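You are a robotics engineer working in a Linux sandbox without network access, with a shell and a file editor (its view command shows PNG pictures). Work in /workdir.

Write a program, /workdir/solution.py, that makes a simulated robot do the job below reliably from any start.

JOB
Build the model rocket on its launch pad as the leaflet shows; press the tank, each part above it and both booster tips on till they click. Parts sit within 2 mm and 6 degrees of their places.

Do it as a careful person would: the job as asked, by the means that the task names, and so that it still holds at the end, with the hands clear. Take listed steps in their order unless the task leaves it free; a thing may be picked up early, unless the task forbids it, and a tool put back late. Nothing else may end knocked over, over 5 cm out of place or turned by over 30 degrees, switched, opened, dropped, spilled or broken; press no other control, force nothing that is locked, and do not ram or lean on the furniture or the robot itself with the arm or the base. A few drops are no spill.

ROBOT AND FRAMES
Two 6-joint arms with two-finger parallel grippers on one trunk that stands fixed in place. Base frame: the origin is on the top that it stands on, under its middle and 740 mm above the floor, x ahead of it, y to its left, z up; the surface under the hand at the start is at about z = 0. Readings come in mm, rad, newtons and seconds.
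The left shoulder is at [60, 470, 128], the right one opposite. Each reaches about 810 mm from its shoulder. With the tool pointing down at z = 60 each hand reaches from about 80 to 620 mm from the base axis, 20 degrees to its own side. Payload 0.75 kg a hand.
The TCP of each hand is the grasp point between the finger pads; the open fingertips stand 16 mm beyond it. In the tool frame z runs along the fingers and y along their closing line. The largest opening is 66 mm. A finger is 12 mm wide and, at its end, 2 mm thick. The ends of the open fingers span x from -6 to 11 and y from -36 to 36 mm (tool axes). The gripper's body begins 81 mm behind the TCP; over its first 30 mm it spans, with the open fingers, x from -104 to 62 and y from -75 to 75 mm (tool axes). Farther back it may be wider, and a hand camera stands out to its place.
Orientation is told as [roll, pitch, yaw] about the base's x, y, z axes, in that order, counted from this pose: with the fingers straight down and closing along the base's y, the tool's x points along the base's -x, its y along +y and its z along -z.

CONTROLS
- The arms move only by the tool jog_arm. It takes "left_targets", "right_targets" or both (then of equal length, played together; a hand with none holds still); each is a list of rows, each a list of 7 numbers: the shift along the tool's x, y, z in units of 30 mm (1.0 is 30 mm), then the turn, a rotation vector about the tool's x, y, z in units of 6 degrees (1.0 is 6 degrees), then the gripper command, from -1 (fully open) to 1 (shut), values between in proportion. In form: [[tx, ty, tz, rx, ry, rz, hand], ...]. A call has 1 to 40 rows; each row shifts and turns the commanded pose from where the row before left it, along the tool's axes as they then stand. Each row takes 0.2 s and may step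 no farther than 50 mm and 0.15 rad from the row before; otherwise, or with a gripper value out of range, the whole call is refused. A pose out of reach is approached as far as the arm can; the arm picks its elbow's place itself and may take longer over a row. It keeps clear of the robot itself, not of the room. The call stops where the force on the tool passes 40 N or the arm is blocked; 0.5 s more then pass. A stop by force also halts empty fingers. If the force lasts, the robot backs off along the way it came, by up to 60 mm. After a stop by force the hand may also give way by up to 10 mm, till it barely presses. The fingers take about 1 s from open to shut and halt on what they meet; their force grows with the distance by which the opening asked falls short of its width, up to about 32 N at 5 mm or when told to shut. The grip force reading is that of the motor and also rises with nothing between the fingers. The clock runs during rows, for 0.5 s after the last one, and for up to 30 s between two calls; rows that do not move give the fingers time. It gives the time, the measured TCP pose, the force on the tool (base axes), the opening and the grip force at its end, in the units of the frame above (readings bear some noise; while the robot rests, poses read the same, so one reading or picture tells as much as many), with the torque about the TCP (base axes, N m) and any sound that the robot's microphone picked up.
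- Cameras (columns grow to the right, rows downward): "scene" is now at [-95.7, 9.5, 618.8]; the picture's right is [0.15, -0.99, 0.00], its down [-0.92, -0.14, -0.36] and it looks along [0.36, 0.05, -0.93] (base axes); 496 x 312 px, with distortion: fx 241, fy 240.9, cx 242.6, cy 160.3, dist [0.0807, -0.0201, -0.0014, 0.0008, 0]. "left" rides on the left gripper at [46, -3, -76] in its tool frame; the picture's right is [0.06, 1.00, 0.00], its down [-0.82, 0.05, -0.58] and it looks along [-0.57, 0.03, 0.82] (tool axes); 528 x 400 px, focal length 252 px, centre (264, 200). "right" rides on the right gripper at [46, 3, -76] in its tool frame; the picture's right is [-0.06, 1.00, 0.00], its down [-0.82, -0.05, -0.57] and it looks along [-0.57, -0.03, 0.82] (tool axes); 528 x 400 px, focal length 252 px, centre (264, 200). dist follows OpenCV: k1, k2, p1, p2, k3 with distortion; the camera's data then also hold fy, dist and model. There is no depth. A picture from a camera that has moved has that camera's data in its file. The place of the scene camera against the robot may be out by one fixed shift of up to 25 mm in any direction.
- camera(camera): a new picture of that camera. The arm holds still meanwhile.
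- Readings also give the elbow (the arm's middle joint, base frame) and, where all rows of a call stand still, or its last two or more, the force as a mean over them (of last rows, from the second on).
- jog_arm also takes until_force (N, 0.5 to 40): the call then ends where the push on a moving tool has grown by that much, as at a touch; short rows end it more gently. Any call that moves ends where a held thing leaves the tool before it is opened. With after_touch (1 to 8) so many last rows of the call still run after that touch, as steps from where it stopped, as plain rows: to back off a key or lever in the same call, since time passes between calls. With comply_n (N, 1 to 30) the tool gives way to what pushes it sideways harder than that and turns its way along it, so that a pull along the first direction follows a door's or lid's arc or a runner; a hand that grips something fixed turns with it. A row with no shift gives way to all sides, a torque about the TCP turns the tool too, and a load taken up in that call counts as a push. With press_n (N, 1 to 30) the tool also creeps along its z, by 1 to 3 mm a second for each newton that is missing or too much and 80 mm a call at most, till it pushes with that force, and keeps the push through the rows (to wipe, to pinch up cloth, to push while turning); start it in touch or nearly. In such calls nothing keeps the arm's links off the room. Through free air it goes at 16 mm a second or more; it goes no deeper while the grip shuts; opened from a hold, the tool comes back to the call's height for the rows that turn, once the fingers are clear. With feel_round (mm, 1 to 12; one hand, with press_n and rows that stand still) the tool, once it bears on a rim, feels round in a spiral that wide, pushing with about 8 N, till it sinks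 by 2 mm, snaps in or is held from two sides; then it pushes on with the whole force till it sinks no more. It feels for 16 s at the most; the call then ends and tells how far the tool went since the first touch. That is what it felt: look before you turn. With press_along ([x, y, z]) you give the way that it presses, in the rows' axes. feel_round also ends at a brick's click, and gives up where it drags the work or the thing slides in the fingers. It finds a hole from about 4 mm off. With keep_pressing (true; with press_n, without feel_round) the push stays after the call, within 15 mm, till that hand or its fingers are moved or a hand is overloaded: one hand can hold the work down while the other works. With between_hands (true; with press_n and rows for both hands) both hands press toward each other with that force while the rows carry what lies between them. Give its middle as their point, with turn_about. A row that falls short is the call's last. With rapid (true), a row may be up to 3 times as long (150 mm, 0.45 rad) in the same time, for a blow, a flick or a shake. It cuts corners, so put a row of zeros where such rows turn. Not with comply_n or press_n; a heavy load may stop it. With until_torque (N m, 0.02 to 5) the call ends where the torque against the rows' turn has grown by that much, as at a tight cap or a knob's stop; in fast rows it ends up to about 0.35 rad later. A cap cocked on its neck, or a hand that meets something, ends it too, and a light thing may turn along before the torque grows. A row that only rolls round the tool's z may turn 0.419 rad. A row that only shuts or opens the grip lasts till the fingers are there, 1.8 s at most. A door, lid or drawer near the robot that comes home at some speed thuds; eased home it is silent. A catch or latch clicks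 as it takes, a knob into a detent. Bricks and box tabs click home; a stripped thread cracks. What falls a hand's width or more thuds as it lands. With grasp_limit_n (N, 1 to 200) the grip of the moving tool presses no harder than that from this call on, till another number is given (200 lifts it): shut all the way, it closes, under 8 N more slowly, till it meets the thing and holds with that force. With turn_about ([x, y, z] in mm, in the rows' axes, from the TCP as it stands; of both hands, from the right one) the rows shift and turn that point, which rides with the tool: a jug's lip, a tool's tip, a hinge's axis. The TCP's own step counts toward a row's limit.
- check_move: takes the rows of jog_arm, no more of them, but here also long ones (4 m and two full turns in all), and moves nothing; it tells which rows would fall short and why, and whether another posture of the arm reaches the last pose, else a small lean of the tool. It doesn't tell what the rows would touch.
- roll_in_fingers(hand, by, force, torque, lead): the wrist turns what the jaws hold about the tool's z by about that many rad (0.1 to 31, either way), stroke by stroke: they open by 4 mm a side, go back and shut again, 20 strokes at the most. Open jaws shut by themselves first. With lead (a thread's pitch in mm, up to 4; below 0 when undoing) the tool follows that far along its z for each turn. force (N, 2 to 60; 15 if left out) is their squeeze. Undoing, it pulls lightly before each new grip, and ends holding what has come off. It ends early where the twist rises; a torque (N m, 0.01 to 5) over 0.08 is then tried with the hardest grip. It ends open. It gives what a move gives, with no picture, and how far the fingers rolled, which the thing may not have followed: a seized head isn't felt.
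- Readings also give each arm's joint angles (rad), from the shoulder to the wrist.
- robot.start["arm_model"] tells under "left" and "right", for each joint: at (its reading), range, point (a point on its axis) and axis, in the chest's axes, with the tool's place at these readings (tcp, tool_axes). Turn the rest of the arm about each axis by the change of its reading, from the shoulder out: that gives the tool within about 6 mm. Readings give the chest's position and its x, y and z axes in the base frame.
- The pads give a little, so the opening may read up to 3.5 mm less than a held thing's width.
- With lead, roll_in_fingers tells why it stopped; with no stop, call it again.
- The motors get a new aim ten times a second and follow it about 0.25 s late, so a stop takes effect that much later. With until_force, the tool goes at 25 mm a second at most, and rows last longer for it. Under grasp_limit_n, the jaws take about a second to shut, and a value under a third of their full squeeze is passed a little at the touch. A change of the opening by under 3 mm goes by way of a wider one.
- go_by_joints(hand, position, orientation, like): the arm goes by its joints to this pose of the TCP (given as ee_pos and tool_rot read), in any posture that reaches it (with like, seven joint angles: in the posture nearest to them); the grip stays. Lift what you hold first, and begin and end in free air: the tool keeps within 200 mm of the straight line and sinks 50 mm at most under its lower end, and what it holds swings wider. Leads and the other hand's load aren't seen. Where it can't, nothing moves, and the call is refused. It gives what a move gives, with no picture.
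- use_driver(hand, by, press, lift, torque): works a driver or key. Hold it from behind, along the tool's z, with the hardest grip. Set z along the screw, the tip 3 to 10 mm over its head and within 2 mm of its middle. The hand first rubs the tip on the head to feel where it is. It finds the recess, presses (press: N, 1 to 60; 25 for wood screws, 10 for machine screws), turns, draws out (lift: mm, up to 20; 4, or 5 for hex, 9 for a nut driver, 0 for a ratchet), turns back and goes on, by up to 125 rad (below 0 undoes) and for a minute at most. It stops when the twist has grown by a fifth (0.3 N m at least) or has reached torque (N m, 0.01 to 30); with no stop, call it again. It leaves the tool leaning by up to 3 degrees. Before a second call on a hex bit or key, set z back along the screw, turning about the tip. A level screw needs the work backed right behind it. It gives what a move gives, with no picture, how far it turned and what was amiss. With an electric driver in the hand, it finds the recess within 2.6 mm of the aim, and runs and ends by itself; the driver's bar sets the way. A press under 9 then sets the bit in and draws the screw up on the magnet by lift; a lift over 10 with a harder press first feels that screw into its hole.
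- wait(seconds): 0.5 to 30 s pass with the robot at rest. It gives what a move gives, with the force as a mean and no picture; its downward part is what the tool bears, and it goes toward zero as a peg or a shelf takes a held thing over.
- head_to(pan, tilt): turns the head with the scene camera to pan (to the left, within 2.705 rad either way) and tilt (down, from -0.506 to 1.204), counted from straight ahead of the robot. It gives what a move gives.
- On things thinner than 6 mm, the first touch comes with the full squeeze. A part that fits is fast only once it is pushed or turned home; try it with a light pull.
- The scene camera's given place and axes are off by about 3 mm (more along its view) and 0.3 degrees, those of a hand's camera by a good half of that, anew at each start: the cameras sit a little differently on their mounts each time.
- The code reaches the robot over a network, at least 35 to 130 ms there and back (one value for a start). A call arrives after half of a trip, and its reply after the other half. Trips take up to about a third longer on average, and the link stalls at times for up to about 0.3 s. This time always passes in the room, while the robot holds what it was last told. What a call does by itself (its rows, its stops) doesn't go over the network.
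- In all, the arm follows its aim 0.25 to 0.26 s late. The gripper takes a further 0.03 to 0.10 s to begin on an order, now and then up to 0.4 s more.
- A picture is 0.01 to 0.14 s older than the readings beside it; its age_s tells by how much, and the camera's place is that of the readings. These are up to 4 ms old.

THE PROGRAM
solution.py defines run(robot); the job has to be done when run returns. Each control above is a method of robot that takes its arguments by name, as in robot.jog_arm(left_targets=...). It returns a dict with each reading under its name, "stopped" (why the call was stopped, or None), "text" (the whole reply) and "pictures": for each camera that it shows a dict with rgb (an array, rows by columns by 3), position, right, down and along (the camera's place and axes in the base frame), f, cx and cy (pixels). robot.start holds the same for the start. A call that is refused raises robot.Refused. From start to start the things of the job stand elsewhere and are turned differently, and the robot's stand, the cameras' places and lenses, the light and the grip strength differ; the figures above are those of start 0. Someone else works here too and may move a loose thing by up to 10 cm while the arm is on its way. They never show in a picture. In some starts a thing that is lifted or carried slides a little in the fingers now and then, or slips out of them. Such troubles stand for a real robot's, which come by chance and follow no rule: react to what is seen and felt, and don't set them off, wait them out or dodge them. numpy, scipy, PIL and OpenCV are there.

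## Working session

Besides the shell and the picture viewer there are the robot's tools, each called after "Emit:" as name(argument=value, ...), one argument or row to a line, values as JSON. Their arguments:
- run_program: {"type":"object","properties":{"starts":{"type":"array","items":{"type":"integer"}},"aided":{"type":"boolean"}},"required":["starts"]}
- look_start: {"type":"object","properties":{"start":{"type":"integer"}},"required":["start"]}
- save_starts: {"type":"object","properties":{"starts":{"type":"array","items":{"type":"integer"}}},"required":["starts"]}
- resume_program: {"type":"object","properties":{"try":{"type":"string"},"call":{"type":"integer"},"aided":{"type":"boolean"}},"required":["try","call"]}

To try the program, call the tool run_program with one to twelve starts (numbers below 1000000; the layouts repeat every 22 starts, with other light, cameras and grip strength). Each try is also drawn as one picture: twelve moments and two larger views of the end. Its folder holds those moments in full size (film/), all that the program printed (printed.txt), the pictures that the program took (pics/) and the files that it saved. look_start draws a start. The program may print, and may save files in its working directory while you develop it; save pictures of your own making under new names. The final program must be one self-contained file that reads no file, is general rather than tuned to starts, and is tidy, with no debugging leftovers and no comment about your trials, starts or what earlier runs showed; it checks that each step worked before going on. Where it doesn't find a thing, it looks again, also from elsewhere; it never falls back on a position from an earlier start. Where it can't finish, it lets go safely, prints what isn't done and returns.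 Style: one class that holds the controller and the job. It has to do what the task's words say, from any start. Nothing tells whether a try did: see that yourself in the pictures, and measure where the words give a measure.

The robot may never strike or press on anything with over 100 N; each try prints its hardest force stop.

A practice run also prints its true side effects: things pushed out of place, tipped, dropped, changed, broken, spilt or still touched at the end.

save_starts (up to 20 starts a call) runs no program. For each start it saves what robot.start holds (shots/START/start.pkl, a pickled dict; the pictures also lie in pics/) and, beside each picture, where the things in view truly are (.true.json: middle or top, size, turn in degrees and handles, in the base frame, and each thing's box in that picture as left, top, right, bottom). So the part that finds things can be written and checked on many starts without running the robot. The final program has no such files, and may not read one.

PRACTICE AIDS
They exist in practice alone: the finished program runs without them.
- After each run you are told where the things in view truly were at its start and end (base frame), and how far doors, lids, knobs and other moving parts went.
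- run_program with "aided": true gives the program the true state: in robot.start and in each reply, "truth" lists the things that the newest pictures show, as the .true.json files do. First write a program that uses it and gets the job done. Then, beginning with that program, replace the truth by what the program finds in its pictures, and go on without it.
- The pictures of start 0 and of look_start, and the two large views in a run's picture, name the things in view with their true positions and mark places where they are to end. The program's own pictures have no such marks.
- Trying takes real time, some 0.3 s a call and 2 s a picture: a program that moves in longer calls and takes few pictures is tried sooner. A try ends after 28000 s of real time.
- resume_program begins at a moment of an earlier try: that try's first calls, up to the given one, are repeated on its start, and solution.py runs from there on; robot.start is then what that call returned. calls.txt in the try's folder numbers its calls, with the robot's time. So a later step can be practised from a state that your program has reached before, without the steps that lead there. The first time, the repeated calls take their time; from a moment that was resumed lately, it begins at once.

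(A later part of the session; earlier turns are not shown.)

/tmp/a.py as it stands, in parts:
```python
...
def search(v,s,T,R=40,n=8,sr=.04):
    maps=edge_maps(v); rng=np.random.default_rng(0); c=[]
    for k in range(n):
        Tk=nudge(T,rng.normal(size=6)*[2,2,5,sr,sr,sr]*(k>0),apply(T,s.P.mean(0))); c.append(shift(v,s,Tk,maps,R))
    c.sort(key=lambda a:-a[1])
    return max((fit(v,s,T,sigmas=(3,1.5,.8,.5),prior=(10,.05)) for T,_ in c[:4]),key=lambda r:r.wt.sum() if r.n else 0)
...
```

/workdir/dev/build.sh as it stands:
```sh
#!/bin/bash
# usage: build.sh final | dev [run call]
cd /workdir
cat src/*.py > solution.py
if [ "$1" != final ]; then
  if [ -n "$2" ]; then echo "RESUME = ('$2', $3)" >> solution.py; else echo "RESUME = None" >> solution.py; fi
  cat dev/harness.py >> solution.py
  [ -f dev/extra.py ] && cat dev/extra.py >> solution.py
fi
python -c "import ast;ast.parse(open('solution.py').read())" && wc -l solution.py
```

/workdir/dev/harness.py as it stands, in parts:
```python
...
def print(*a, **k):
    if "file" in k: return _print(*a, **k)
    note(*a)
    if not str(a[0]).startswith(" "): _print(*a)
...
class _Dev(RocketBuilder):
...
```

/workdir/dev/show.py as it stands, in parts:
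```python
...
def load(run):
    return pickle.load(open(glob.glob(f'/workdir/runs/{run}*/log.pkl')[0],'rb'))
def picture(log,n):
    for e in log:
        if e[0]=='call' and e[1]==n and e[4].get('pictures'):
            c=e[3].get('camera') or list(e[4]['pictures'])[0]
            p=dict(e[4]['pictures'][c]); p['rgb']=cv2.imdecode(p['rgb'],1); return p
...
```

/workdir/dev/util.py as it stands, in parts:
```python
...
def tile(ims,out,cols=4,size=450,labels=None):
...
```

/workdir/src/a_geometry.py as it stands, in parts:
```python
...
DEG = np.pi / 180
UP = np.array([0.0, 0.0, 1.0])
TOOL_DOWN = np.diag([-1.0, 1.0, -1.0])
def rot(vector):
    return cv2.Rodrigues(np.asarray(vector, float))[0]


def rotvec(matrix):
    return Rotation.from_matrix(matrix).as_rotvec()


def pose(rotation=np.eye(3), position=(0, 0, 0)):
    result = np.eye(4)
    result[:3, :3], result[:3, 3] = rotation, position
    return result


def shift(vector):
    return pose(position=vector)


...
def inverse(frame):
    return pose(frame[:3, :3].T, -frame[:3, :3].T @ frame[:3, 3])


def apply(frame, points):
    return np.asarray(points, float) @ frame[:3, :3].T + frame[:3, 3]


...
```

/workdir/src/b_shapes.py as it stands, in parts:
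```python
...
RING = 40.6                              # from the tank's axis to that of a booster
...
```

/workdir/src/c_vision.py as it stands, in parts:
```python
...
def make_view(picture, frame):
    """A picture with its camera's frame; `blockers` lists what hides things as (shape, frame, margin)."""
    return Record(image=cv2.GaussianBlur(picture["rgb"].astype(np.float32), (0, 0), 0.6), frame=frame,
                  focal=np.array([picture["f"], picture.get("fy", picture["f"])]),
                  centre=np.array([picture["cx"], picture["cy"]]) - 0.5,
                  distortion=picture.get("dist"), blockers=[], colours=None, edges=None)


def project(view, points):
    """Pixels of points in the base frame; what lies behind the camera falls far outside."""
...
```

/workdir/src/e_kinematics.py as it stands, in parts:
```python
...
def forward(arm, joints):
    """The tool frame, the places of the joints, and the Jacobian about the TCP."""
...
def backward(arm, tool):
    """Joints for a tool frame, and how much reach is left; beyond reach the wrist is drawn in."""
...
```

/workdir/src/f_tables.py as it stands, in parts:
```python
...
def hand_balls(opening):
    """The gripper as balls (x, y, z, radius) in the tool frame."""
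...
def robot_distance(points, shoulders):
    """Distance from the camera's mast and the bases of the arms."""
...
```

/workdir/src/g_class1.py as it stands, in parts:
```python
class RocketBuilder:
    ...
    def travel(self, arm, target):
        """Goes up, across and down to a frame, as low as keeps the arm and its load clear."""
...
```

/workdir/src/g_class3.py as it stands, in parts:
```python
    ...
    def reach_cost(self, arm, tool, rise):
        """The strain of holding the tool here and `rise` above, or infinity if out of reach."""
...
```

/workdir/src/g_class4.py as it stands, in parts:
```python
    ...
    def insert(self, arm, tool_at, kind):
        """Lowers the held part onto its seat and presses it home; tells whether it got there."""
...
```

```bash
cd /workdir; cut -c1-230 runs/012_start2/trace.txt | tail -32;  echo; cut -c1-260 runs/012_start8/trace.txt | tail -50
```

```text
[65 t127]   ins fin 0 [ 0.4 -1.4 56.2] [-0.2 -0.   0.2] [-0.4, 2.2, 3.1] False
[66 t128]   ins fin 0 [ 0.2 -0.7 55.5] [-0.2  0.   0.1] [0.2, -5.7, 2.7] False
[67 t129]   ins fin 0 [-0.3  0.6 52.7] [0.1 0.2 0.1] [-1.4, 3.3, 1.5] False
[68 t130]   ins fin 0 [ 0.8  0.3 52. ] [-0.  -0.1 -0.1] [-0.5, -1.7, 3.2] False
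[69 t131]   ins fin 6 [ 0.4  1.6 51. ] [ 0.3  0.  -0. ] [-0.1, -1.7, 1.8] False
[70 t133]   ins fin 0 [0.5 1.3 4.3] [-0.1  0.1  0.3] [-0.1, -2.3, 4.2] False
[71 t134]   ins fin 8 [0.3 1.6 3.4] [0.  0.1 0.2] [0.5, -2.1, 1.4] False
[71 t134]   ins fin 8 [0.3 1.6 3.4] [0.  0.1 0.2] [0.5, -2.1, 1.4] False
[72 t135]   ins fin 0 [0.6 2.3 3.3] [0.1 0.  0.2] [1.0, -4.7, -1.5] False
[76 t139]   locate l pad True [170.4 -52.9   0.    0.   -0.1  82.9] moved 1.0 inn [-0.3  1.  -0.1 -0.3 -0.2 -1.4] 0.83/331/1.00 best 0.83 0.6s
[76 t139]   refit fin [-0.2 -0.6 -0.1 -0.8  0.8  0.1] 0.89/69/1.00
[76 t139] ==== step 2 fin cpu 31
[76 t139] plan fin left cost 2.4 at [ 75. 263.   5.] lean 10 2.1s
[78 t151]   locate l fin False [ 75.1 262.7   4.9   0.   -0.1   1.4] moved 0.0 inn None 0.34/55/0.00 0.57/25/0.50 0.62/29/0.09 0.44/24/1.00 0.43/26/1.00  1.0s
[78 t151] Traceback (most recent call last):
  File "solution.py", line 1459, in run
    try: b.build()
         ~~~~~~~^^
  File "solution.py", line 1377, in build
    self.mount(kind)
    ~~~~~~~~~~^^^^^^
  File "solution.py", line 1448, in mount
    return RocketBuilder.mount(s, kind, *a, **k)
           ~~~~~~~~~~~~~~~~~~~^^^^^^^^^^^^^^^^^^
  File "solution.py", line 1365, in mount
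    self.place(self.pick(plan))
               ~~~~~~~~~^^^^^^
  File "solution.py", line 1234, in pick
    raise RuntimeError(f"the {thing.kind} is not to be seen")
RuntimeError: the fin is not to be seen

[78 t151] errors [ 0.  -0.1 -0.  -0.9  0.4  3.7  0.  -0.2 -0.6  0.7 -1.3 -0.   0.7  0.4 -0.4  0.1  0.1  0.4] [ 0.9  0.1 -0.  -3.3  1.  -0.5  0.   0.2  0.1  0.2 -0.  -0.  -0.2  2.2  0.   0.  -0.  -0. ] cpu 35

[265 t435]   ins tip 0 [ 0.3 -0.  10.1] [0.1 0.1 0.3] [-2.9, 14.0, -2.7] False
[266 t436]   ins tip 0 [ 0.8 -1.7 10.4] [-0.2 -0.1 -0. ] [2.3, -13.4, 2.2] False
[267 t437]   ins tip 0 [0.2 0.1 9.4] [-0.1 -0.  -0. ] [2.6, -16.6, 1.8] False
[268 t438]   ins tip 0 [0.2 0.  8. ] [-0.3  0.   0.1] [0.9, -2.2, 2.2] False
[269 t439]   ins tip 0 [ 0.2 -0.2  6.1] [-0.3  0.   0. ] [-0.6, 3.3, 3.0] False
[270 t440]   ins tip 6 [0.  0.4 6.1] [-0.   0.1  0. ] [-0.2, 0.3, 2.7] False
[271 t441]   ins tip 10 [-0.1  0.6  5.6] [0.1 0.1 0. ] [0.9, -3.2, 7.1] False
[272 t442]   ins tip 8 [-0.2  1.2  5.7] [0.1 0.1 0. ] [-0.5, 2.2, 3.3] False
[273 t443]   ins tip 13 [-0.4  1.5  4.6] [0.4 0.1 0.1] [0.3, -4.0, 7.8] False
[274 t444] ! jog_arm None ['heard: snap']
[274 t444]   ins tip 18 [-0.6  2.   0.5] [ 1.   0.2 -0. ] [-0.9, 0.1, 8.5] True
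[275 t444]   ins tip 0 [-0.8  2.5  0.8] [ 1.1  0.2 -0.1] [-1.1, 3.1, -2.9] True
[279 t448]   locate l pad True [156.2 -21.2   0.1   0.   -0.3  -9.9] moved 0.5 inn [-0.6  0.2 -0.  -0.  -0.  -0.5] 0.78/281/1.00 best 0.78 0.4s
[279 t448]   refit tip [ 0.3  0.1  1.8  1.  -0.4  0. ] 0.80/44/0.99
[279 t448] ==== step 9 tip cpu 80
[279 t448] plan tip left cost 2.6 at [   1. -147.    0.] lean -20 2.1s
[281 t455]   locate l tip True [  -0.6 -144.2   -0.1   -0.    -0.     0.1] moved 3.3 inn [-1.5  3.2 -0.6  0.1 -0.2  0.1] 0.76/50/0.97 best 0.76 0.2s
[283 t460]   locate l tip True [  -1.2 -144.8   -0.1    0.    -0.     0.6] moved 0.8 inn [-0.3  0.1 -1.4  0.1 -0.1  0.6] 0.80/53/1.00 best 0.80 0.3s
[285 t463]   settle 2.5 2 [0.9 1.1 0.4] bias [ -1.  13. -17.   6.   9.  -6.]
[286 t464] ! jog_arm None ["left hand out of reach, approached as far as the arm can: row 1 (row 1: the arm would meet the robot's body; short by 11.0 mm and 0.0 rad)"]
[286 t464] Traceback (most recent call last):
  File "solution.py", line 1459, in run
    try: b.build()
         ~~~~~~~^^
  File "solution.py", line 1377, in build
    self.mount(kind)
    ~~~~~~~~~~^^^^^^
  File "solution.py", line 1448, in mount
    return RocketBuilder.mount(s, kind, *a, **k)
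           ~~~~~~~~~~~~~~~~~~~^^^^^^^^^^^^^^^^^^
  File "solution.py", line 1365, in mount
    self.place(self.pick(plan))
               ~~~~~~~~~^^^^^^
  File "solution.py", line 1244, in pick
    self.settle(arm, thing.frame @ plan.grasp, 1.2)
    ~~~~~~~~~~~^^^^^^^^^^^^^^^^^^^^^^^^^^^^^^^^^^^^
  File "solution.py", line 1439, in settle
    n = _N[0]; r = RocketBuilder.settle(s, arm, target, tolerance, point)
                   ~~~~~~~~~~~~~~~~~~~~^^^^^^^^^^^^^^^^^^^^^^^^^^^^^^^^^^
  File "solution.py", line 913, in settle
    self.glide(arm, target, step=15)
    ~~~~~~~~~~^^^^^^^^^^^^^^^^^^^^^^
  File "solution.py", line 908, in glide
    self.follow(arm, [self.line(arm, self.tool(arm), target)], step, **options)
    ~~~~~~~~~~~^^^^^^^^^^^^^^^^^^^^^^^^^^^^^^^^^^^^^^^^^^^^^^^^^^^^^^^^^^^^^^^^
  File "solution.py", line 892, in follow
    raise RuntimeError(f"the {arm.hand} arm was stopped")
RuntimeError: the left arm was stopped

[286 t464] errors [-1.4  0.3 -0.2  3.1  0.1  4.5  0.  -0.5 -0.7 -1.3 -2.6 -0.   0.5 -0.9 -0.2  0.   0.   0.5] [ 0.3  0.9 -0.1 -1.8  1.5  1.   0.  -0.9  0.5 -2.5 -4.6  0.  -2.3 -3.2  2.2  0.   0.2 -0. ] cpu 84
```

```bash
cd /workdir; cat dev/show.py; cut -c1-200 runs/012_start2/trace.txt | grep -v " ins \|settle" | head -40; python dev/show.py 012_start2 78 >/dev/null
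```

```text
# show.py RUN n1 n2 ... : pictures of these calls with the fitted models drawn
from util import *
def load(run):
    return pickle.load(open(glob.glob(f'/workdir/runs/{run}*/log.pkl')[0],'rb'))
def picture(log,n):
    for e in log:
        if e[0]=='call' and e[1]==n and e[4].get('pictures'):
            c=e[3].get('camera') or list(e[4]['pictures'])[0]
            p=dict(e[4]['pictures'][c]); p['rgb']=cv2.imdecode(p['rgb'],1); return p
def shape_of(d):
    if d['kind']=='pad': return joined([(SHAPES['pad'],np.eye(4))]+[(SHAPES[m[0]],m[1]) for m in d['mounted']])
    return SHAPES[d['kind']]
if __name__=='__main__':
    args=[a for a in sys.argv[2:] if a[0]!='-']; flags=[a for a in sys.argv[2:] if a[0]=='-']
    ims=[];labs=[]; run=sys.argv[1]; log=load(run)
    for a in args:
        if ':' in a: run,a=a.split(':'); log=load(run)
        n=int(a); p=picture(log,n); fits=[e[3] for e in log if e[0]=='fit' and e[1]==n]
        v=make_view(p,fits[-1]['cam'] if fits else camera_frame(p)); v.image=p['rgb'].astype(np.float32)
        items=[(shape_of(d),d['frame']) for d in fits]
        if fits: v.blockers=[(fingers_shape(fits[-1]['width']),fits[-1]['tool'],0)]
        h,w=v.image.shape[:2]
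        if '-raw' in flags or not items: im=np.ascontiguousarray(p['rgb'][::-1,::-1,::-1]) if fits else p['rgb'][...,::-1]
        else: im=draw(v,items,box=None if '-z' in flags else (0,0,w,h),z=4 if '-z' in flags else 2)
        ims.append(im); labs.append(f"{n} "+' '.join(f"{d['kind']}:{d['ok']}" for d in fits))
    cols=1 if len(ims)==1 else 2 if len(ims)<=4 else 3 if len(ims)<=9 else 4
    tile(ims,'/workdir/pics/show.png',cols,{1:1056,2:700,3:528,4:400}[cols],labs)
[6 t10] ==== step 0 tail cpu 10
[6 t10] plan tail right cost 0.3 at [ 317. -154.    0.] lean 0 0.1s
[8 t22]   locate r pad True [176.3 -57.   -0.    0.    0.   82.7] moved 17.5 inn [0.  0.  2.9 2.2 2.5 0. ] 0.67/206/1.00 0.68/208/1.00 0.66/203/1.00 0.68/208/1.00 0.68/210/1.00 best 0.80 2.8s
[10 t29]   locate r pad True [175.6 -55.8  -0.    0.1   0.   83.3] moved 1.4 inn [-3.3 -2.1  0.1 -0.4  0.8 -0.6] 0.80/226/1.00 best 0.80 0.5s
[12 t35]   locate r pad True [176.1 -55.6  -0.    0.1   0.   83.3] moved 0.6 inn [-0.1  0.4 -0.1  0.1  0.2 -0. ] 0.81/238/1.00 best 0.81 0.3s
[12 t35] plan tail right cost 0.3 at [ 317. -154.    0.] lean 0 0.1s
[14 t38]   locate r tail True [ 314.3 -166.7   -0.     0.     0.    28.5] moved 13.4 inn [ 0.   0.  -0.  -0.1  0.3 -0. ] 0.54/215/0.90 0.55/218/0.87 0.83/309/0.92 best 0.83 1.0s
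[16 t43]   locate r tail True [ 313.9 -167.    -0.     0.     0.    28.2] moved 0.6 inn [-0.  -0.8  0.1  0.1  0.1 -0.1] 0.78/308/0.99 best 0.78 0.6s
[22 t52]   grip tail True w 50.9 hold [-0.2 -2.5  0.8] axis [-9.9 -0.3] chg [-0.3 -2.4  0.6] [-0.1 -0.   0.2] 0.79/292/0.89 0.79/292/0.89
[22 t52]   locate r pad True [176.3 -55.5   0.    0.1   0.   83. ] moved 0.1 inn [ 0.1  0.4  0.  -0.2  0.4  0.3] 0.79/116/1.00 best 0.79 0.2s
[25 t56]   grip tail True w 50.9 hold [-0.2 -2.4  0.8] axis [-10.   -0.3] chg [0. 0. 0.] [-0.  0. -0.] 0.81/298/0.89 0.81/298/0.89
[25 t56]   locate r pad True [176.3 -55.6   0.    0.1   0.   83. ] moved 0.1 inn [ 0.1 -0.   0.1 -0.1  0.  -0. ] 0.75/50/1.00 best 0.75 0.2s
[39 t71]   locate r pad True [176.4 -56.    0.    0.1   0.   83. ] moved 0.4 inn [ 0.2 -0.1  0.2  0.3 -0.   0.1] 0.77/404/1.00 best 0.77 0.4s
[39 t71]   refit tail [-0.1 -0.2 -0.  -0.2 -0.  -0.1] 0.78/308/0.91
[39 t71] ==== step 1 fin cpu 20
[39 t71] plan fin left cost 3.4 at [ 78. 190.   5.] lean 10 4.2s
[42 t86]   locate l pad True [167.3 -53.6   0.    0.1   0.   84.7] moved 9.4 inn [ 5.3  3.4 -2.9  0.1 -1.3  5.1] 0.79/483/1.00 best 0.79 0.4s
[44 t90]   locate l pad True [169.  -54.5   0.    0.1   0.   84.4] moved 1.9 inn [-2.7 -1.9  0.4  0.4  0.5 -0.1] 0.81/452/0.91 best 0.81 0.2s
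[46 t96]   locate l pad True [169.1 -54.2   0.    0.   -0.   84.3] moved 0.4 inn [ 0.3 -0.  -1.3 -0.2 -0.2  0.3] 0.82/457/1.00 best 0.82 0.2s
[46 t96] plan fin left cost 3.2 at [ 78. 190.   5.] lean 10 2.3s
[48 t101]   locate l fin True [ 75.  216.1   5.   -0.   -0.1   1.9] moved 25.9 inn [-3.4 26.7 -0.9 -0.1 -0.2  2. ] 0.75/108/1.00 best 0.75 0.2s
[50 t103]   locate l fin True [ 76.1 217.    4.9   0.   -0.2   1.5] moved 1.4 inn [ 1.4 -0.3  0.1  0.5 -0.2 -0.1] 0.88/120/0.92 best 0.88 0.2s
[58 t120]   grip fin True w 3.8 hold [-0.9 -0.4 -3. ] axis [10.1 -0.1] chg [-0.   0.1 -0.8] [-0.7  0.   0.3] 0.88/67/0.81 0.88/66/0.81
[58 t120]   locate l pad True [170.8 -53.9   0.    0.   -0.1  84.1] moved 0.1 inn [ 0.7  0.2  0.9 -0.  -0.2  0.1] 0.81/237/1.00 best 0.81 0.1s
[58 t120]   refit tail [-0.   0.1  0.1  0.   0.   0. ] 0.84/163/1.00
[61 t122]   grip fin True w 3.8 hold [-1.1 -0.4 -2.8] axis [10.2  0.2] chg [-0.2 -0.2  0.2] [ 0.3 -0.1 -0.1] 0.85/67/0.86 0.86/66/0.87
[61 t122]   locate l pad True [170.7 -53.9   0.    0.   -0.1  84.1] moved 0.1 inn [ 0.5  0.2 -0.1  0.  -0.2 -0.1] 0.82/222/1.00 best 0.82 0.1s
[61 t122]   refit tail [ 0.  -0.  -0.1  0.   0.  -0. ] 0.86/156/0.95
[76 t139]   locate l pad True [170.4 -52.9   0.    0.   -0.1  82.9] moved 1.0 inn [-0.3  1.  -0.1 -0.3 -0.2 -1.4] 0.83/331/1.00 best 0.83 0.6s
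[76 t139]   refit fin [-0.2 -0.6 -0.1 -0.8  0.8  0.1] 0.89/69/1.00
[76 t139] ==== step 2 fin cpu 31
[76 t139] plan fin left cost 2.4 at [ 75. 263.   5.] lean 10 2.1s
[78 t151]   locate l fin False [ 75.1 262.7   4.9   0.   -0.1   1.4] moved 0.0 inn None 0.34/55/0.00 0.57/25/0.50 0.62/29/0.09 0.44/24/1.00 0.43/26/1.00  1.0s
[78 t151] Traceback (most recent call last):
  File "solution.py", line 1459, in run
    try: b.build()
         ~~~~~~~^^
  File "solution.py", line 1377, in build
    self.mount(kind)
    ~~~~~~~~~~^^^^^^
```

View /workdir/pics/show.png

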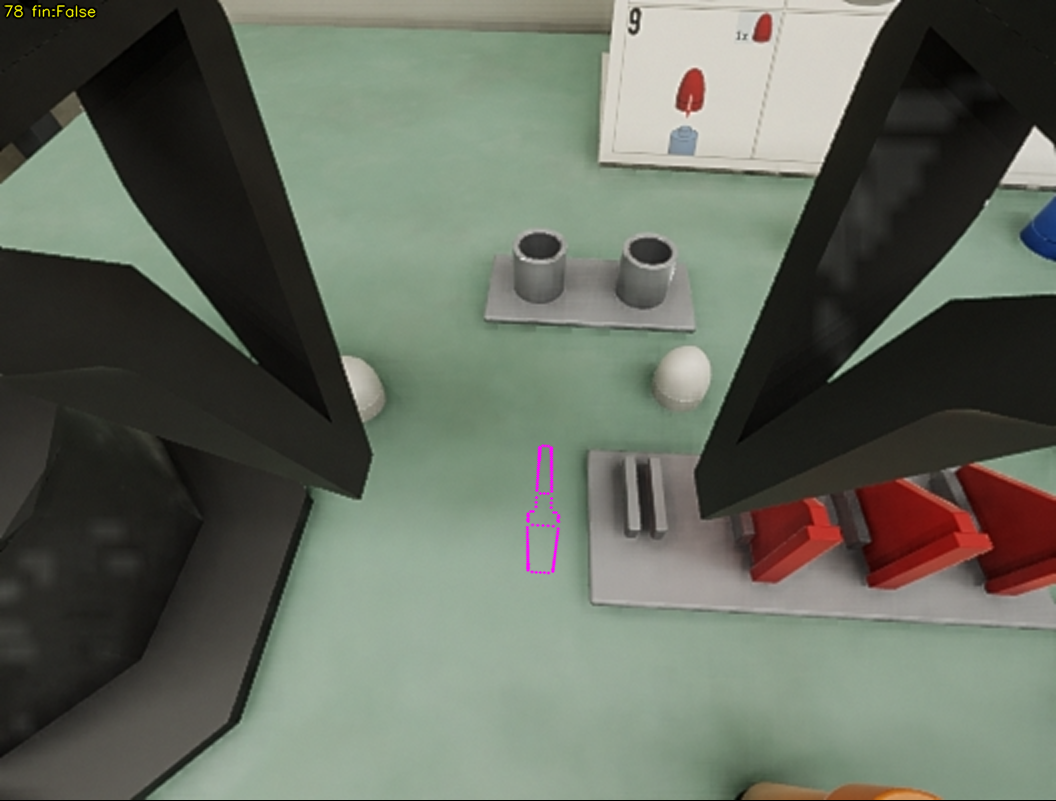

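```bash
cd /workdir; ls shots/0 shots/0/pics runs/012_start0 | head -60; python - <<'E'
import json,glob
f=glob.glob('/workdir/shots/0/**/*scene*.true.json',recursive=True)[0]
d=json.load(open(f)); print(json.dumps(d)[:3500])
E
grep -h "grip " runs/01[0-2]*/trace.txt | awk '{print}' | cut -c1-150 | python3 -c "
import sys,re
for l in sys.stdin:
    m=re.search(r'chg \[(.*?)\] \[(.*?)\]',l)
    a=[abs(float(x)) for x in (m.group(1)+' '+m.group(2)).split()]
    if max(a)>1.8 or 'False' in l: print(l.rstrip())
"
```

```text
runs/012_start0:
calls.txt
film
film.png
log.pkl
pics
printed.txt
solution.py
state_104.pkl
state_134.pkl
state_163.pkl
state_191.pkl
state_220.pkl
state_247.pkl
state_280.pkl
state_309.pkl
state_356.pkl
state_384.pkl
state_45.pkl
state_6.pkl
state_78.pkl
trace.txt

shots/0:
pics
start.pkl

shots/0/pics:
000_left.json
000_left.png
000_left.true.json
000_right.json
000_right.png
000_right.true.json
000_scene.json
000_scene.png
000_scene.true.json
{"time_s": 0.0, "things": [{"name": "launch pad", "centre": [139.0, -16.0, 18.0], "size": [144.0, 144.0, 35.0], "yaw": -91.0, "tilt": 0, "foot_top_z": [0.0, 35.0], "box": [234, 140, 288, 192]}, {"name": "tail section", "centre": [155.0, -255.0, 36.0], "size": [52.0, 52.0, 72.0], "yaw": -50.0, "tilt": 0, "foot_top_z": [0.0, 72.0], "box": [343, 155, 375, 183]}, {"name": "fin", "centre": [77.0, 248.0, 32.0], "size": [50.0, 10.0, 54.0], "yaw": -1.0, "tilt": 0, "foot_top_z": [5.0, 59.0], "box": [146, 162, 162, 182]}, {"name": "fin", "centre": [76.0, 202.0, 32.0], "size": [50.0, 10.0, 54.0], "yaw": -1.0, "tilt": 0, "foot_top_z": [5.0, 59.0], "box": [165, 164, 179, 185]}, {"name": "fin", "centre": [76.0, 156.0, 32.0], "size": [50.0, 10.0, 54.0], "yaw": -1.0, "tilt": 0, "foot_top_z": [5.0, 59.0], "box": [184, 167, 196,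 187]}, {"name": "fin", "centre": [75.0, 110.0, 32.0], "size": [50.0, 10.0, 54.0], "yaw": -1.0, "tilt": 0, "foot_top_z": [5.0, 59.0], "box": [203, 171, 213, 191]}, {"name": "booster", "centre": [252.0, 135.0, 48.0], "size": [27.0, 27.0, 96.0], "yaw": 26.0, "tilt": 0, "foot_top_z": [0.0, 96.0], "box": [205, 100, 217, 125]}, {"name": "booster", "centre": [-43.0, 296.0, 48.0], "size": [27.0, 27.0, 96.0], "yaw": -6.0, "tilt": 0, "foot_top_z": [0.0, 96.0], "box": [100, 204, 130, 221]}, {"name": "fuel tank", "centre": [27.0, -206.0, 34.0], "size": [110.0, 52.0, 67.0], "yaw": -91.0, "tilt": 0, "foot_top_z": [0.0, 67.0], "box": [311, 204, 361, 231]}, {"name": "booster tip", "centre": [317.0, 248.0, 15.0], "size": [27.0, 27.0, 30.0], "yaw": -132.0, "tilt": 0, "foot_top_z": [0.0, 30.0], "box": [176, 91, 186, 102]}, {"name": "booster tip", "centre": [318.0, 155.0, 15.0], "size": [27.0, 27.0, 30.0], "yaw": -142.0, "tilt": 0, "foot_top_z": [0.0, 30.0], "box": [207, 94, 216, 103]}, {"name": "stage adapter", "centre": [305.0, -47.0, 16.0], "size": [52.0, 52.0, 31.0], "yaw": -56.0, "tilt": 0, "foot_top_z": [0.0, 31.0], "box": [270, 105, 288, 123]}, {"name": "upper stage", "centre": [243.0, -130.0, 25.0], "size": [38.0, 38.0, 49.0], "yaw": 90.0, "tilt": 0, "foot_top_z": [0.0, 49.0], "box": [299, 124, 317, 143]}, {"name": "nose cone", "centre": [167.0, -378.0, 24.0], "size": [38.0, 38.0, 48.0], "yaw": 14.0, "tilt": 0, "foot_top_z": [0.0, 48.0], "box": [395, 166, 418, 183]}, {"name": "leaflet", "centre": [489.0, 84.0, 133.0], "size": [420.0, 193.0, 265.0], "yaw": -91.0, "tilt": 0, "foot_top_z": [0.0, 265.0], "box": [163, -2, 333, 92]}, {"name": "booster stand", "centre": [244.0, 245.0, 18.0], "size": [120.0, 56.0, 35.0], "yaw": -90.0, "tilt": 0, "foot_top_z": [0.0, 35.0], "box": [153, 107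, 199, 131]}]}
[149 t254]   grip fin True w 3.9 hold [-0.4  0.6  3.1] axis [ 9.7 -0.1] chg [-0.5  0.8  2.4] [-0.1 -0.   0.7] 0.86/58/1.00 0.89/62/1.00
[221 t370]   grip booster True w 25.6 hold [-0.2  0.9 -0.5] axis [-1.3  0.5] chg [ 2.  -0.4  0.8] [ 0.3  1.6 -0. ] 0.76/102/0.79 0.75/103/0.79
[23 t53]   grip tail True w 50.9 hold [ 0.8 -2.4 -0.4] axis [-10.3   0.1] chg [ 0.1 -2.5  0.3] [0.1 0.2 0.1] 0.79/284/0.89 0.80/284/0.89
[120 t219]   grip fin True w 3.9 hold [ 0.4 -2.6 -0.6] axis [9.9 0.2] chg [ 0.5 -2.4 -0.6] [0.3 0.1 1.6] 0.88/73/0.88 0.88/73/0.88
[178 t310]   grip tank True w 50.9 hold [-0.5 -2.4  1. ] axis [-0.3 -0.1] chg [-0.2 -2.4  0.4] [-0.   0.2 -0.1] 0.62/210/0.85 0.62/210/0.85
[219 t375]   grip booster True w 25.5 hold [ 1.4 -0.5 -0.7] axis [ 8.2 -0.7] chg [ 3.1 -0.3  0.3] [0.2 1.9 0.3] 0.70/83/0.84 0.70/88/0.82
[251 t426]   grip booster True w 25.6 hold [-1.4 -2.7 -2.2] axis [-28.   -2.8] chg [-1.1  1.4 -1.1] [-1.1 -0.5  4. ] 0.70/106/0.91 0.70/108/0.91
[174 t292]   grip tank True w 50.5 hold [-0.1 -0.5  1.6] axis [-0.2  0.2] chg [-0.1 -0.5  1.2] [0.  0.2 4.4] 0.77/273/0.87 0.67/236/0.86
[22 t52]   grip tail True w 50.9 hold [-0.2 -2.5  0.8] axis [-9.9 -0.3] chg [-0.3 -2.4  0.6] [-0.1 -0.   0.2] 0.79/292/0.89 0.79/292/0.89
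[105 t193]   grip fin True w 3.8 hold [ 0.6 -1.2  6.4] axis [9.5 0.1] chg [ 0.1 -1.3  6.7] [0.2 0.2 0.1] 0.83/74/0.80 0.89/74/0.77
[23 t58]   grip tail True w 51.1 hold [-0.2  2.7 -1.7] axis [-0.2 -0.1] chg [-0.4  2.9 -0.7] [-0.3  0.3 -0.1] 0.74/268/0.91 0.74/267/0.91
[174 t283]   grip tank True w 50.8 hold [0.5 2.7 0.7] axis [-0.2  0.1] chg [ 0.2  2.6 -0.5] [ 0.2  0.2 -0.4] 0.77/266/0.90 0.77/267/0.90
```

```bash
cd /workdir; cut -c1-170 runs/012_start3/trace.txt | grep -v "settle\|locate" | awk '/==== step 5/{f=1} f' | grep -v "ins .* 0 \[.*False" ; tail -22 runs/012_start0/trace.txt | cut -c1-170 | grep -v "settle\|locate"
```

```text
[145 t253] ==== step 5 tank cpu 44
[145 t253] plan tank right cost 2.8 at [ 205. -359.    0.] lean 0 0.1s
[156 t274]   grip tank True w 50.9 hold [-0.2  1.1  0.3] axis [-0.1 -0.2] chg [-0.6  1.2  0.1] [-0.1  0.1 -0.1] 0.78/275/0.85 0.78/275/0.85
[156 t274]   refit tail [ 0.   0.   0.   0.  -0.1 -0.4] 0.86/169/1.00
[160 t279]   grip tank True w 50.9 hold [-0.2  1.1  0.4] axis [-0.1 -0.1] chg [-0.  -0.1  0. ] [ 0.1 -0.  -0. ] 0.77/271/0.80 0.77/271/0.80
[160 t279]   refit tail [ 0.   0.   0.   0.   0.  -0.1] 0.90/45/1.00
[170 t291]   ins tank 6 [ 0.6  1.1 10. ] [ 0.4 -0.2  0. ] [-0.5, -1.7, 0.3] False
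[171 t292]   ins tank 10 [ 0.3 -0.3  6.3] [-0.2  0.1  0. ] [-0.1, -2.0, 1.1] False
[172 t293]   ins tank 8 [ 0.3 -0.3  5.5] [-0.3  0.1  0. ] [-0.1, 2.7, 2.6] False
[173 t294]   ins tank 13 [ 0.1 -0.7  1.5] [-0.7  0.2  0.1] [-1.4, -0.7, 2.8] False
[174 t295] ! jog_arm None ['heard: snap']
[174 t295]   ins tank 18 [-0.1  0.2 -0. ] [-0.6  0.2 -0. ] [0.1, 4.2, 9.5] True
[175 t296]   ins tank 0 [ 0.   0.2 -0. ] [-0.6  0.2 -0. ] [-1.0, -4.1, -5.1] True
[179 t300]   refit tank [ 0.  -0.  -0.  -0.3  0.1 -0.1] 0.80/322/0.80
[179 t300] ==== step 6 booster cpu 50
[179 t300] plan booster left cost 1.5 at [ 58. 161.   0.] lean 0 7.2s
[190 t330]   grip booster True w 25.6 hold [ 0.3 -1.2 -2.4] axis [ 0.1 -1. ] chg [ 0.4 -0.1 -1.1] [-0.8  0.   0. ] 0.81/121/0.76 0.81/121/0.76
[190 t330]   refit tank [-0.  -0.4 -0.2 -0.   0.1  0.2] 0.80/204/0.78
[193 t335]   grip booster True w 25.6 hold [ 0.2 -1.2 -2.1] axis [ 0.1 -0.8] chg [-0.  -0.2  0.3] [0.1 0.1 0. ] 0.78/116/0.77 0.78/116/0.77
[193 t335]   refit tank None 0.78/72/0.36
[201 t346]   ins booster 8 [-0.6  0.5  0.1] [-0.3  0.1 -0. ] [-0.1, -1.7, 3.4] False
[201 t346]   ins booster 8 [-0.6  0.5  0.1] [-0.3  0.1 -0. ] [-0.1, -1.7, 3.4] False
[206 t351]   refit booster [ 0.1  0.4 -1.2  0.1 -0.4 -0. ] 0.77/94/0.92
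[206 t351] ==== step 7 booster cpu 63
[206 t351] plan booster left cost 0.9 at [260. -20.   0.] lean -10 1.2s
[216 t369]   grip booster True w 25.8 hold [-0.3 -1.1 -1.4] axis [-10.3  -0.9] chg [ 0.4 -0.1  0.2] [-0.6  0.3  0.7] 0.85/135/0.89 0.85/135/0.89
[216 t369]   refit tank None 0.81/141/0.34
[219 t374]   grip booster True w 25.8 hold [-0.3 -1.1 -1.3] axis [-10.5  -0.8] chg [ 0.3 -0.1 -0. ] [ 0.1  0.2 -0.1] 0.81/128/0.62 0.81/129/0.62
[219 t374]   refit tank [-0.1 -0.3  0.   0.  -0.1 -0.2] 0.77/65/0.93
[226 t384]   ins booster 8 [-0.3  0.8  0.9] [ 0.3  0.1 -0.1] [0.2, 0.5, 2.0] False
[226 t384]   ins booster 8 [-0.3  0.8  0.9] [ 0.3  0.1 -0.1] [0.2, 0.5, 2.0] False
[231 t389]   refit booster [ 0.  -0.5  0.1 -0.2 -0.1  0. ] 0.78/71/0.90
[231 t389] ==== step 8 tip cpu 70
[231 t389] plan tip left cost 0.6 at [318.  42.   0.] lean 0 3.2s
[241 t410]   grip tip True w 25.7 hold [-0.6 -1.1 -0.3] axis [-0.8 -0. ] chg [-0.3 -1.1  0.8] [-0.   0.7  0. ] 0.81/29/1.00 0.82/30/1.00
[241 t410]   refit booster [ 0.1 -0.3  0.2  0.1 -0.1 -0. ] 0.79/131/0.95
[244 t414]   grip tip True w 25.7 hold [-0.6 -1.1 -0.3] axis [-0.9 -0. ] chg [ 0. -0.  0.] [ 0.   0.1 -0. ] 0.80/28/1.00 0.82/29/1.00
[244 t414]   refit booster [ 0.  -0.   0.   0.  -0.1 -0. ] 0.76/46/0.81
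[250 t421]   ins tip 6 [-0.5  0.2  6.7] [0.1 0.2 0.1] [-0.4, -0.4, 3.0] False
[251 t422]   ins tip 10 [-0.4  1.4  5.9] [0.4 0.2 0.1] [-1.2, 2.1, 4.3] False
[254 t424]   grip tip True w 25.7 hold [-0.6 -1.1 -0.3] axis [-0.9 -0. ] chg [-0.  0.  0.] [ 0.  0. -0.] 0.80/29/1.00 0.82/30/1.00
[254 t424]   refit booster [ 0.1  0.   0.   0.1 -0.  -0. ] 0.79/51/0.87
[260 t432]   ins tip 6 [0.3 1.5 5.6] [ 0.2 -0.   0.2] [-1.0, 5.4, 1.5] False
[261 t433]   ins tip 8 [0.2 2.1 5. ] [ 0.5 -0.   0.2] [-0.1, 2.6, 3.2] False
[262 t434]   ins tip 13 [0.1 3.  3.9] [0.7 0.  0.2] [0.3, -2.9, 9.0] False
[263 t435] ! jog_arm None ['heard: snap']
[263 t435]   ins tip 18 [ 0.3  4.1 -0.1] [ 1.  -0.1  0.2] [1.4, -4.3, 10.8] True
[264 t436]   ins tip 0 [ 0.5  4.6 -0.2] [ 1.2 -0.1  0.2] [2.2, -7.6, 1.9] True
[268 t442]   refit tip [-0.6 -0.2  1.4  0.2 -0.6 -0. ] 0.79/50/1.00
[268 t442] ==== step 9 tip cpu 80
[268 t442] plan tip left cost 0.7 at [316. 210.   0.] lean -10 0.7s
[281 t463]   grip tip True w 25.9 hold [-1.4 -1.1  0.5] axis [-11.1   0.3] chg [-0.6 -1.1  0.4] [ 0.1  1.3 -0.1] 0.82/31/0.61 0.84/31/0.62
[281 t463]   refit booster [-0.2 -0.2  0.1  0.2  0.1  0. ] 0.80/95/0.93
[285 t468]   grip tip True w 25.9 hold [-1.4 -1.1  0.6] axis [-11.3   0.2] chg [ 0.1 -0.   0.1] [-0.1  0.2  0.1] 0.80/30/1.00 0.83/31/1.00
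[285 t468]   refit booster None 0.71/12/1.00
[295 t479]   ins tip 6 [-0.5  1.6  6.1] [ 0.3 -0.  -0. ] [-2.3, 7.1, 0.2] False
[296 t480]   ins tip 10 [-0.4  1.7  5.5] [ 0.4  0.1 -0.1] [-1.3, 1.5, 4.0] False
[297 t482]   ins tip 8 [-0.6  2.3  5.2] [ 0.6  0.  -0.1] [-1.1, 4.8, 2.1] False
[298 t482]   ins tip 13 [-0.5  2.3  4.5] [ 0.7  0.  -0.1] [0.9, -2.4, 8.1] False
[299 t484] ! jog_arm None ['heard: snap']
[299 t484]   ins tip 18 [-0.2  2.3  1.3] [ 0.9  0.1 -0.1] [1.3, -7.7, 9.9] True
[300 t485]   ins tip 0 [-0.2  2.3  1.3] [ 0.9  0.1 -0.1] [0.6, -3.2, -1.4] True
[304 t489]   refit tip [-0.1 -0.1  0.9  0.2 -0.4 -0. ] 0.84/42/1.00
[304 t489] ==== step 10 adapter cpu 85
[304 t489] plan adapter right cost 1.2 at [ 247. -192.    0.] lean 0 1.2s
[315 t513]   grip adapter True w 50.5 hold [0.8 1.1 1.2] axis [-0.6 -0.6] chg [-0.4  1.2  0.3] [-0.3  0.6  0. ] 0.78/156/1.00 0.77/157/1.00
[315 t513]   refit tank [ 0.1 -0.  -0.1 -0.1 -0.1  0.1] 0.75/187/0.99
[318 t517]   grip adapter True w 50.5 hold [0.7 1.1 1.4] axis [-0.6 -0.3] chg [-0.1 -0.1  0.2] [ 0.3 -0.  -0. ] 0.80/161/1.00 0.79/161/1.00
[318 t517]   refit tank [ 0.2 -0.   0.   0.  -0.1 -0.1] 0.73/111/1.00
[324 t524]   ins adapter 8 [ 0.  -0.4  4.8] [-0.3  0.   0.2] [-0.8, -8.4, 2.4] False
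[325 t526]   ins adapter 13 [ 0.2 -0.5  3.8] [-0.4 -0.   0.2] [0.9, 2.0, 9.0] False
[326 t527] ! jog_arm None ['heard: snap']
[326 t527]   ins adapter 18 [ 0.2 -0.7 -0.3] [-0.9  0.2  0.1] [-0.2, 3.1, 9.9] True
[327 t528]   ins adapter 0 [ 0.1 -0.5 -0.7] [-0.9  0.2  0.1] [0.1, 9.5, 1.7] True
[331 t533]   refit adapter [ 0.5 -0.2 -1.5  0.7  0.5 -0. ] 0.78/155/1.00
[331 t533] ==== step 11 upper stage cpu 93
[331 t533] plan upper stage right cost 0.2 at [ 301. -339.    0.] lean -10 0.2s
[345 t556]   grip upper stage True w 36.3 hold [0.4 1.  0.5] axis [-10.1  -0.8] chg [-1.   1.1  0.1] [-0.3 -0.2  0.3] 0.78/114/1.00 0.79/114/1.00
[345 t556]   refit adapter [ 0.8  0.6 -0.5 -0.   0.1  0. ] 0.77/155/1.00
[349 t561]   grip upper stage True w 36.3 hold [0.5 0.9 0.4] axis [-10.4  -0.5] chg [ 0.2 -0.1 -0.1] [ 0.2  0.4 -0.2] 0.79/114/1.00 0.79/113/1.00
[349 t561]   refit adapter [ 0.6 -0.2 -0.3  0.  -0.1  0. ] 0.83/57/1.00
[357 t571]   ins upper stage 6 [-0.3 -2.8  3.5] [-0.4 -0.1  0. ] [-0.8, 0.3, 1.6] False
[358 t572]   ins upper stage 8 [-0.4 -4.   1.7] [-0.8  0.   0.1] [1.1, 1.6, 4.5] False
[359 t573] ! jog_arm None ['heard: snap']
[359 t573]   ins upper stage 13 [-0.9 -3.7  0.1] [-0.8  0.2 -0. ] [0.2, -0.1, 7.1] True
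[360 t574]   ins upper stage 0 [-1.  -3.7  0.1] [-0.8  0.2 -0. ] [-1.1, -3.8, -2.0] True
[364 t578]   refit upper stage [-0.1  0.1 -0.5  0.3  0.7 -0. ] 0.81/116/1.00
[364 t578] ==== step 12 nose cpu 98
[364 t578] plan nose right cost 1.2 at [  10. -266.    0.] lean -10 0.9s
[374 t598]   grip nose True w 35.8 hold [0.7 1.  0.9] axis [-11.   -0.5] chg [-0.1  1.  -0.6] [-0.3  1.   0.4] 0.77/53/1.00 0.78/53/1.00
[374 t598]   refit upper stage [-0.  -0.   0.   0.1  0.   0. ] 0.84/135/1.00
[379 t604]   grip nose True w 35.8 hold [0.8 1.  0.9] axis [-11.5  -0.5] chg [0.2 0.  0. ] [-0.   0.5  0. ] 0.79/54/1.00 0.78/53/1.00
[379 t604]   refit upper stage [ 0.3  0.1  0.  -0.   0.   0. ] 0.86/54/1.00
[385 t612]   ins nose 8 [ 0.  -1.2  2.7] [-0.3  0.1  0.2] [0.8, 1.1, 4.4] False
[386 t613]   ins nose 13 [-0.2 -2.6 -0.1] [-0.9  0.2  0.2] [0.2, 0.2, 5.8] False
[387 t614] ! jog_arm None ['heard: snap']
[387 t614]   ins nose 18 [ 0.  -2.6 -0.2] [-0.9  0.1  0.2] [-1.2, -2.8, 7.3] True
[388 t615]   ins nose 0 [ 0.  -2.6 -0.1] [-1.   0.1  0.2] [-0.9, -8.7, -5.7] True
[392 t621]   refit nose [ 0.5  0.1 -2.6  0.2  2.1  0. ] 0.87/59/1.00
[394 t629] errors [-0.8  0.6 -0.5  0.6 -2.1  1.7  0.  -0.   1.2  1.1 -0.3 -0.  -0.8  0.5  0.3 -0.2 -0.2  0.4] [-0.6 -0.4 -0.   0.2  0.4  0.9  0.   0.2  0.3  1.2  0.1 -0. 
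[395 t602]   grip nose True w 36.7 hold [-1.2 -0.6 -1.2] axis [ 9.3 -0.3] chg [ 0.2 -0.5 -1. ] [-0.2  1.1 -0.2] 0.81/63/1.00 0.82/63/1.00
[395 t602]   refit upper stage [ 0.7 -0.3 -0.1  0.2  0.1 -0. ] 0.81/87/1.00
[399 t606]   grip nose True w 36.7 hold [-1.1 -0.6 -1.1] axis [ 8.7 -0.1] chg [ 0.2 -0.   0.1] [0.1 0.6 0.1] 0.80/62/1.00 0.80/63/1.00
[399 t606]   refit upper stage None 0.00/0/1.00
[401 t610]   ins nose 0 [ 0.3 -0.6 13.4] [0.1 0.  0. ] [3.3, 11.0, 0.6] False
[402 t610]   ins nose 0 [-1.6  0.4 10. ] [ 0.  -0.3  0.2] [1.2, 0.4, 3.0] False
[403 t612]   ins nose 0 [-0.1 -0.4  7.6] [-0.3  0.3 -0.3] [-1.5, -2.8, 1.1] False
[404 t612]   ins nose 0 [ 0.4 -0.2  6.9] [-0.2  0.1 -0.1] [3.0, 9.6, 1.6] False
[405 t614]   ins nose 0 [0.4 0.3 6.4] [ 0.   0.  -0.1] [4.7, 14.8, 6.4] False
[406 t614]   ins nose 8 [ 0.8 -0.1  3.4] [-0.3 -0.1 -0. ] [0.3, 1.7, 3.5] False
[407 t615] ! jog_arm None ['heard: snap']
[407 t615]   ins nose 13 [-0.3  0.  -0.3] [-0.8 -0.   0. ] [-0.8, -0.1, 4.6] True
[408 t616]   ins nose 0 [-0.6  0.1 -0.3] [-0.6 -0.   0.1] [3.0, 12.5, 6.4] True
[412 t622]   refit nose [ 0.4  0.  -0.6 -1.6  1.   0. ] 0.86/67/1.00
[414 t629] errors [ 0.2  0.5 -0.2  2.3  2.3  0.3  0.  -0.6 -0.3 -2.5 -1.5 -0.   0.2 -0.7  0.1  0.  -0.3 -0.3] [ 1.1  1.1 -0.5 -1.1 -1.2 -0.2  0.  -1.2  0.  -0.2 -2.9 -0. 
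```

```bash
cd /workdir; python dev/show.py 012_start0 309 356 012_start8:279 012_start3:331 -z -raw >/dev/null; ls runs/012_start0/film; python - <<'E'
import sys; sys.path.insert(0,'/workdir/dev')
from show import *
ims=[]
for run,n in (('012_start0',320),('012_start0',323),('012_start0',369),('012_start3',315),('012_start3',345),('012_start3',374)):
    log=load(run); p=picture(log,n)
    if p is None: continue
    fits=[e[3] for e in log if e[0]=='fit' and e[1]==n and e[3]['kind']=='pad']
    d=fits[-1]; v=make_view(p,d['cam']); 
    for x in (RING,-RING):
        c=project(v,apply(d['frame'],np.array([[x,0,117.]])))[0].astype(int)
        if 30<c[0]<498 and 30<c[1]<370:
            im=p['rgb'][c[1]-30:c[1]+30,c[0]-30:c[0]+30][::-1,::-1,::-1]
            ims.append(cv2.resize(im,None,fx=5,fy=5,interpolation=cv2.INTER_CUBIC))
tile(ims,'/workdir/pics/show.png',4,300,['']*len(ims))
E
```

```text
00_0s.png
01_30s.png
02_54s.png
03_89s.png
04_115s.png
05_154s.png
06_202s.png
07_257s.png
08_325s.png
09_429s.png
10_531s.png
11_629s.png
```

View /workdir/pics/show.png

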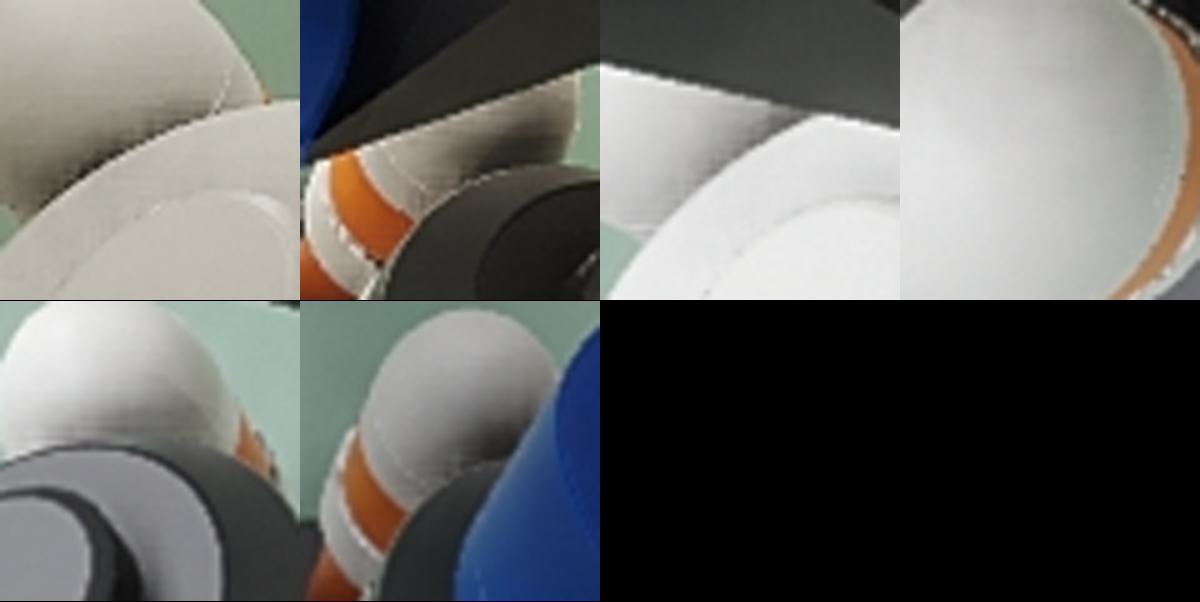

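```bash
cd /workdir; cat > dev/extra.py <<'E'
def _probe(s):
    rng = np.random.default_rng(1); out = []
    for arm in s.arms: s.travel(arm, None)
    for arm in s.arms:
        sg = 1 if arm.hand == "left" else -1
        s.travel(arm, pose(TOOL_DOWN, (230, sg * 120, 160)))
        n = 0
        while n < 330:
            p = (rng.uniform(-120, 200), sg * rng.uniform(-260, 420), rng.choice([10, 30, 60, 110, 170, 230]))
            t = pose(rot(UP * rng.uniform(-np.pi, np.pi)) @ rot((0, -rng.choice([0, 0, 10, -10, 20, -20, 30, -30, 45]) * DEG, 0)) @ TOOL_DOWN, p)
            if s.reach_cost(arm, t, 0) == np.inf: continue
            j = backward(arm, t)[0]
            tool, places, _ = forward(arm, j); balls = hand_balls(66); balls[:, :3] = apply(tool, balls[:, :3])
            balls = np.vstack([balls, np.c_[np.linspace(places[2], places[4], 7), np.full(7, 40)]])
            d = (robot_distance(balls[:, :3], [e.shoulder for e in s.arms]) - balls[:, 3]).min()
            if not -25 < d < 45: continue
            j0 = backward(arm, arm.command)[0]
            mid = backward(arm, shift(UP * (230 - p[2])) @ t)[0]
            frames = [forward(arm, a)[0] for a in np.linspace(j0, mid, 5)[1:]] + [t]
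            rows, c = [], arm.command
            for f in frames:
                st = inverse(c) @ f; c = f
                rows.append(np.r_[st[:3, 3] / 30, rotvec(st[:3, :3]) / (6 * DEG), -1].tolist())
            try: r = s.robot.check_move(**{f"{arm.hand}_targets": rows})["text"]
            except s.robot.Refused as e: r = "REFUSED " + str(e)
            out.append((arm.hand, t, j, d, r)); n += 1
    _pk.dump((out, [(a.shoulder, a.lengths) for a in s.arms]), open("probe.pkl", "wb"))
_Dev.build = _probe
E
dev/build.sh dev; python - <<'E'
import pickle
L=pickle.load(open('/workdir/runs/012_start8/log.pkl','rb'))
for e in L:
    if e[0]=='call' and e[1]==286: print(e[4]['text'])
import json
d=json.load(open('/workdir/shots/8/pics/000_scene.json')); print(d)
s=pickle.load(open('/workdir/shots/8/start.pkl','rb')); print(s['arm_model']['left'])
E
```

```text
1491 solution.py
time: 463.5
left_ee_pos: [6.2, -145.7, 50.9]
left_tool_rot: [-0.087, -0.328, -1.412]
left_wrist_force: [1.4, 4.3, 2.1]
left_ft_torque: [0.14, 0.04, -0.07]
left_grip_width: 46.7
left_gripper_force: 0.1
left_joint angles: [1.655, 0.801, 0.0, 0.953, 0.009, 1.049, 0.225]
left_elbow: [36.9, 215.7, 290.0]
left hand out of reach, approached as far as the arm can: row 1 (row 1: the arm would meet the robot's body; short by 11.0 mm and 0.0 rad)
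right_ee_pos: [289.4, -462.5, 245.9]
right_tool_rot: [0.033, -0.047, 0.007]
right_wrist_force: [0.7, -0.4, 0.4]
right_ft_torque: [-0.04, 0.01, 0.04]
right_grip_width: 65.9
right_gripper_force: 0.0
right_joint angles: [0.003, -0.459, 0.0, 1.957, 0.033, 1.597, -0.003]
right_elbow: [-19.0, -469.9, 423.0]
left joints allow a turn about the tool's z of: [2.618, -2.618]
chest position: [0.3, 0.2, 127.9]
chest axes: [[1.0, 0.0, 0.0], [0.0, 1.0, 0.0], [0.0, 0.0, 1.0]]
head pan, tilt: [0.002, 1.199]
{'position': [-92.5, 0.3, 620.6], 'right': [0.0048, -1.0, 0.0], 'down': [-0.9224, -0.0044, -0.3862], 'along': [0.3862, 0.0018, -0.9224], 'f': 185.6, 'cx': 242.6, 'cy': 160.3, 'fy': 185.5, 'dist': [0.0807, -0.0201, -0.0014, 0.0008, 0], 'model': 'radial', 'age_s': 0.026}
{'at': [0.94161, 0.50789, 0.0, 0.79692, 0.00122, 1.86122, 0.9355], 'range': [[-3.05433, 3.05433], [-1.81514, 1.22173], [0.0, 0.0], [0.03491, 3.10669], [-3.05433, 3.05433], [-1.8326, 2.19911], [-3.05433, 3.05433]], 'point': [[60.0, 470.0, -48.0], [60.0, 470.0, 0.0], [60.0, 470.0, 0.0], [176.5, 310.0, 233.2], [290.0, 154.0, 285.8], [346.8, 75.9, 312.1], [345.2, 77.9, 207.4]], 'axis': [[0.0, 0.0, -1.0], [0.8085, 0.5884, 0.0], [0.0, 0.0, 0.0], [0.8085, 0.5884, 0.0], [-0.5678, 0.7801, -0.2629], [0.8087, 0.5882, -0.0012], [0.0153, -0.019, 0.9997]], 'slides': [False, False, False, False, False, False, False], 'tcp': [343.8, 79.7, 112.4], 'tool_axes': [[-0.9999, 0.0055, 0.0146], [0.0058, 0.9998, 0.0189], [-0.0145, 0.019, -0.9997]]}
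```

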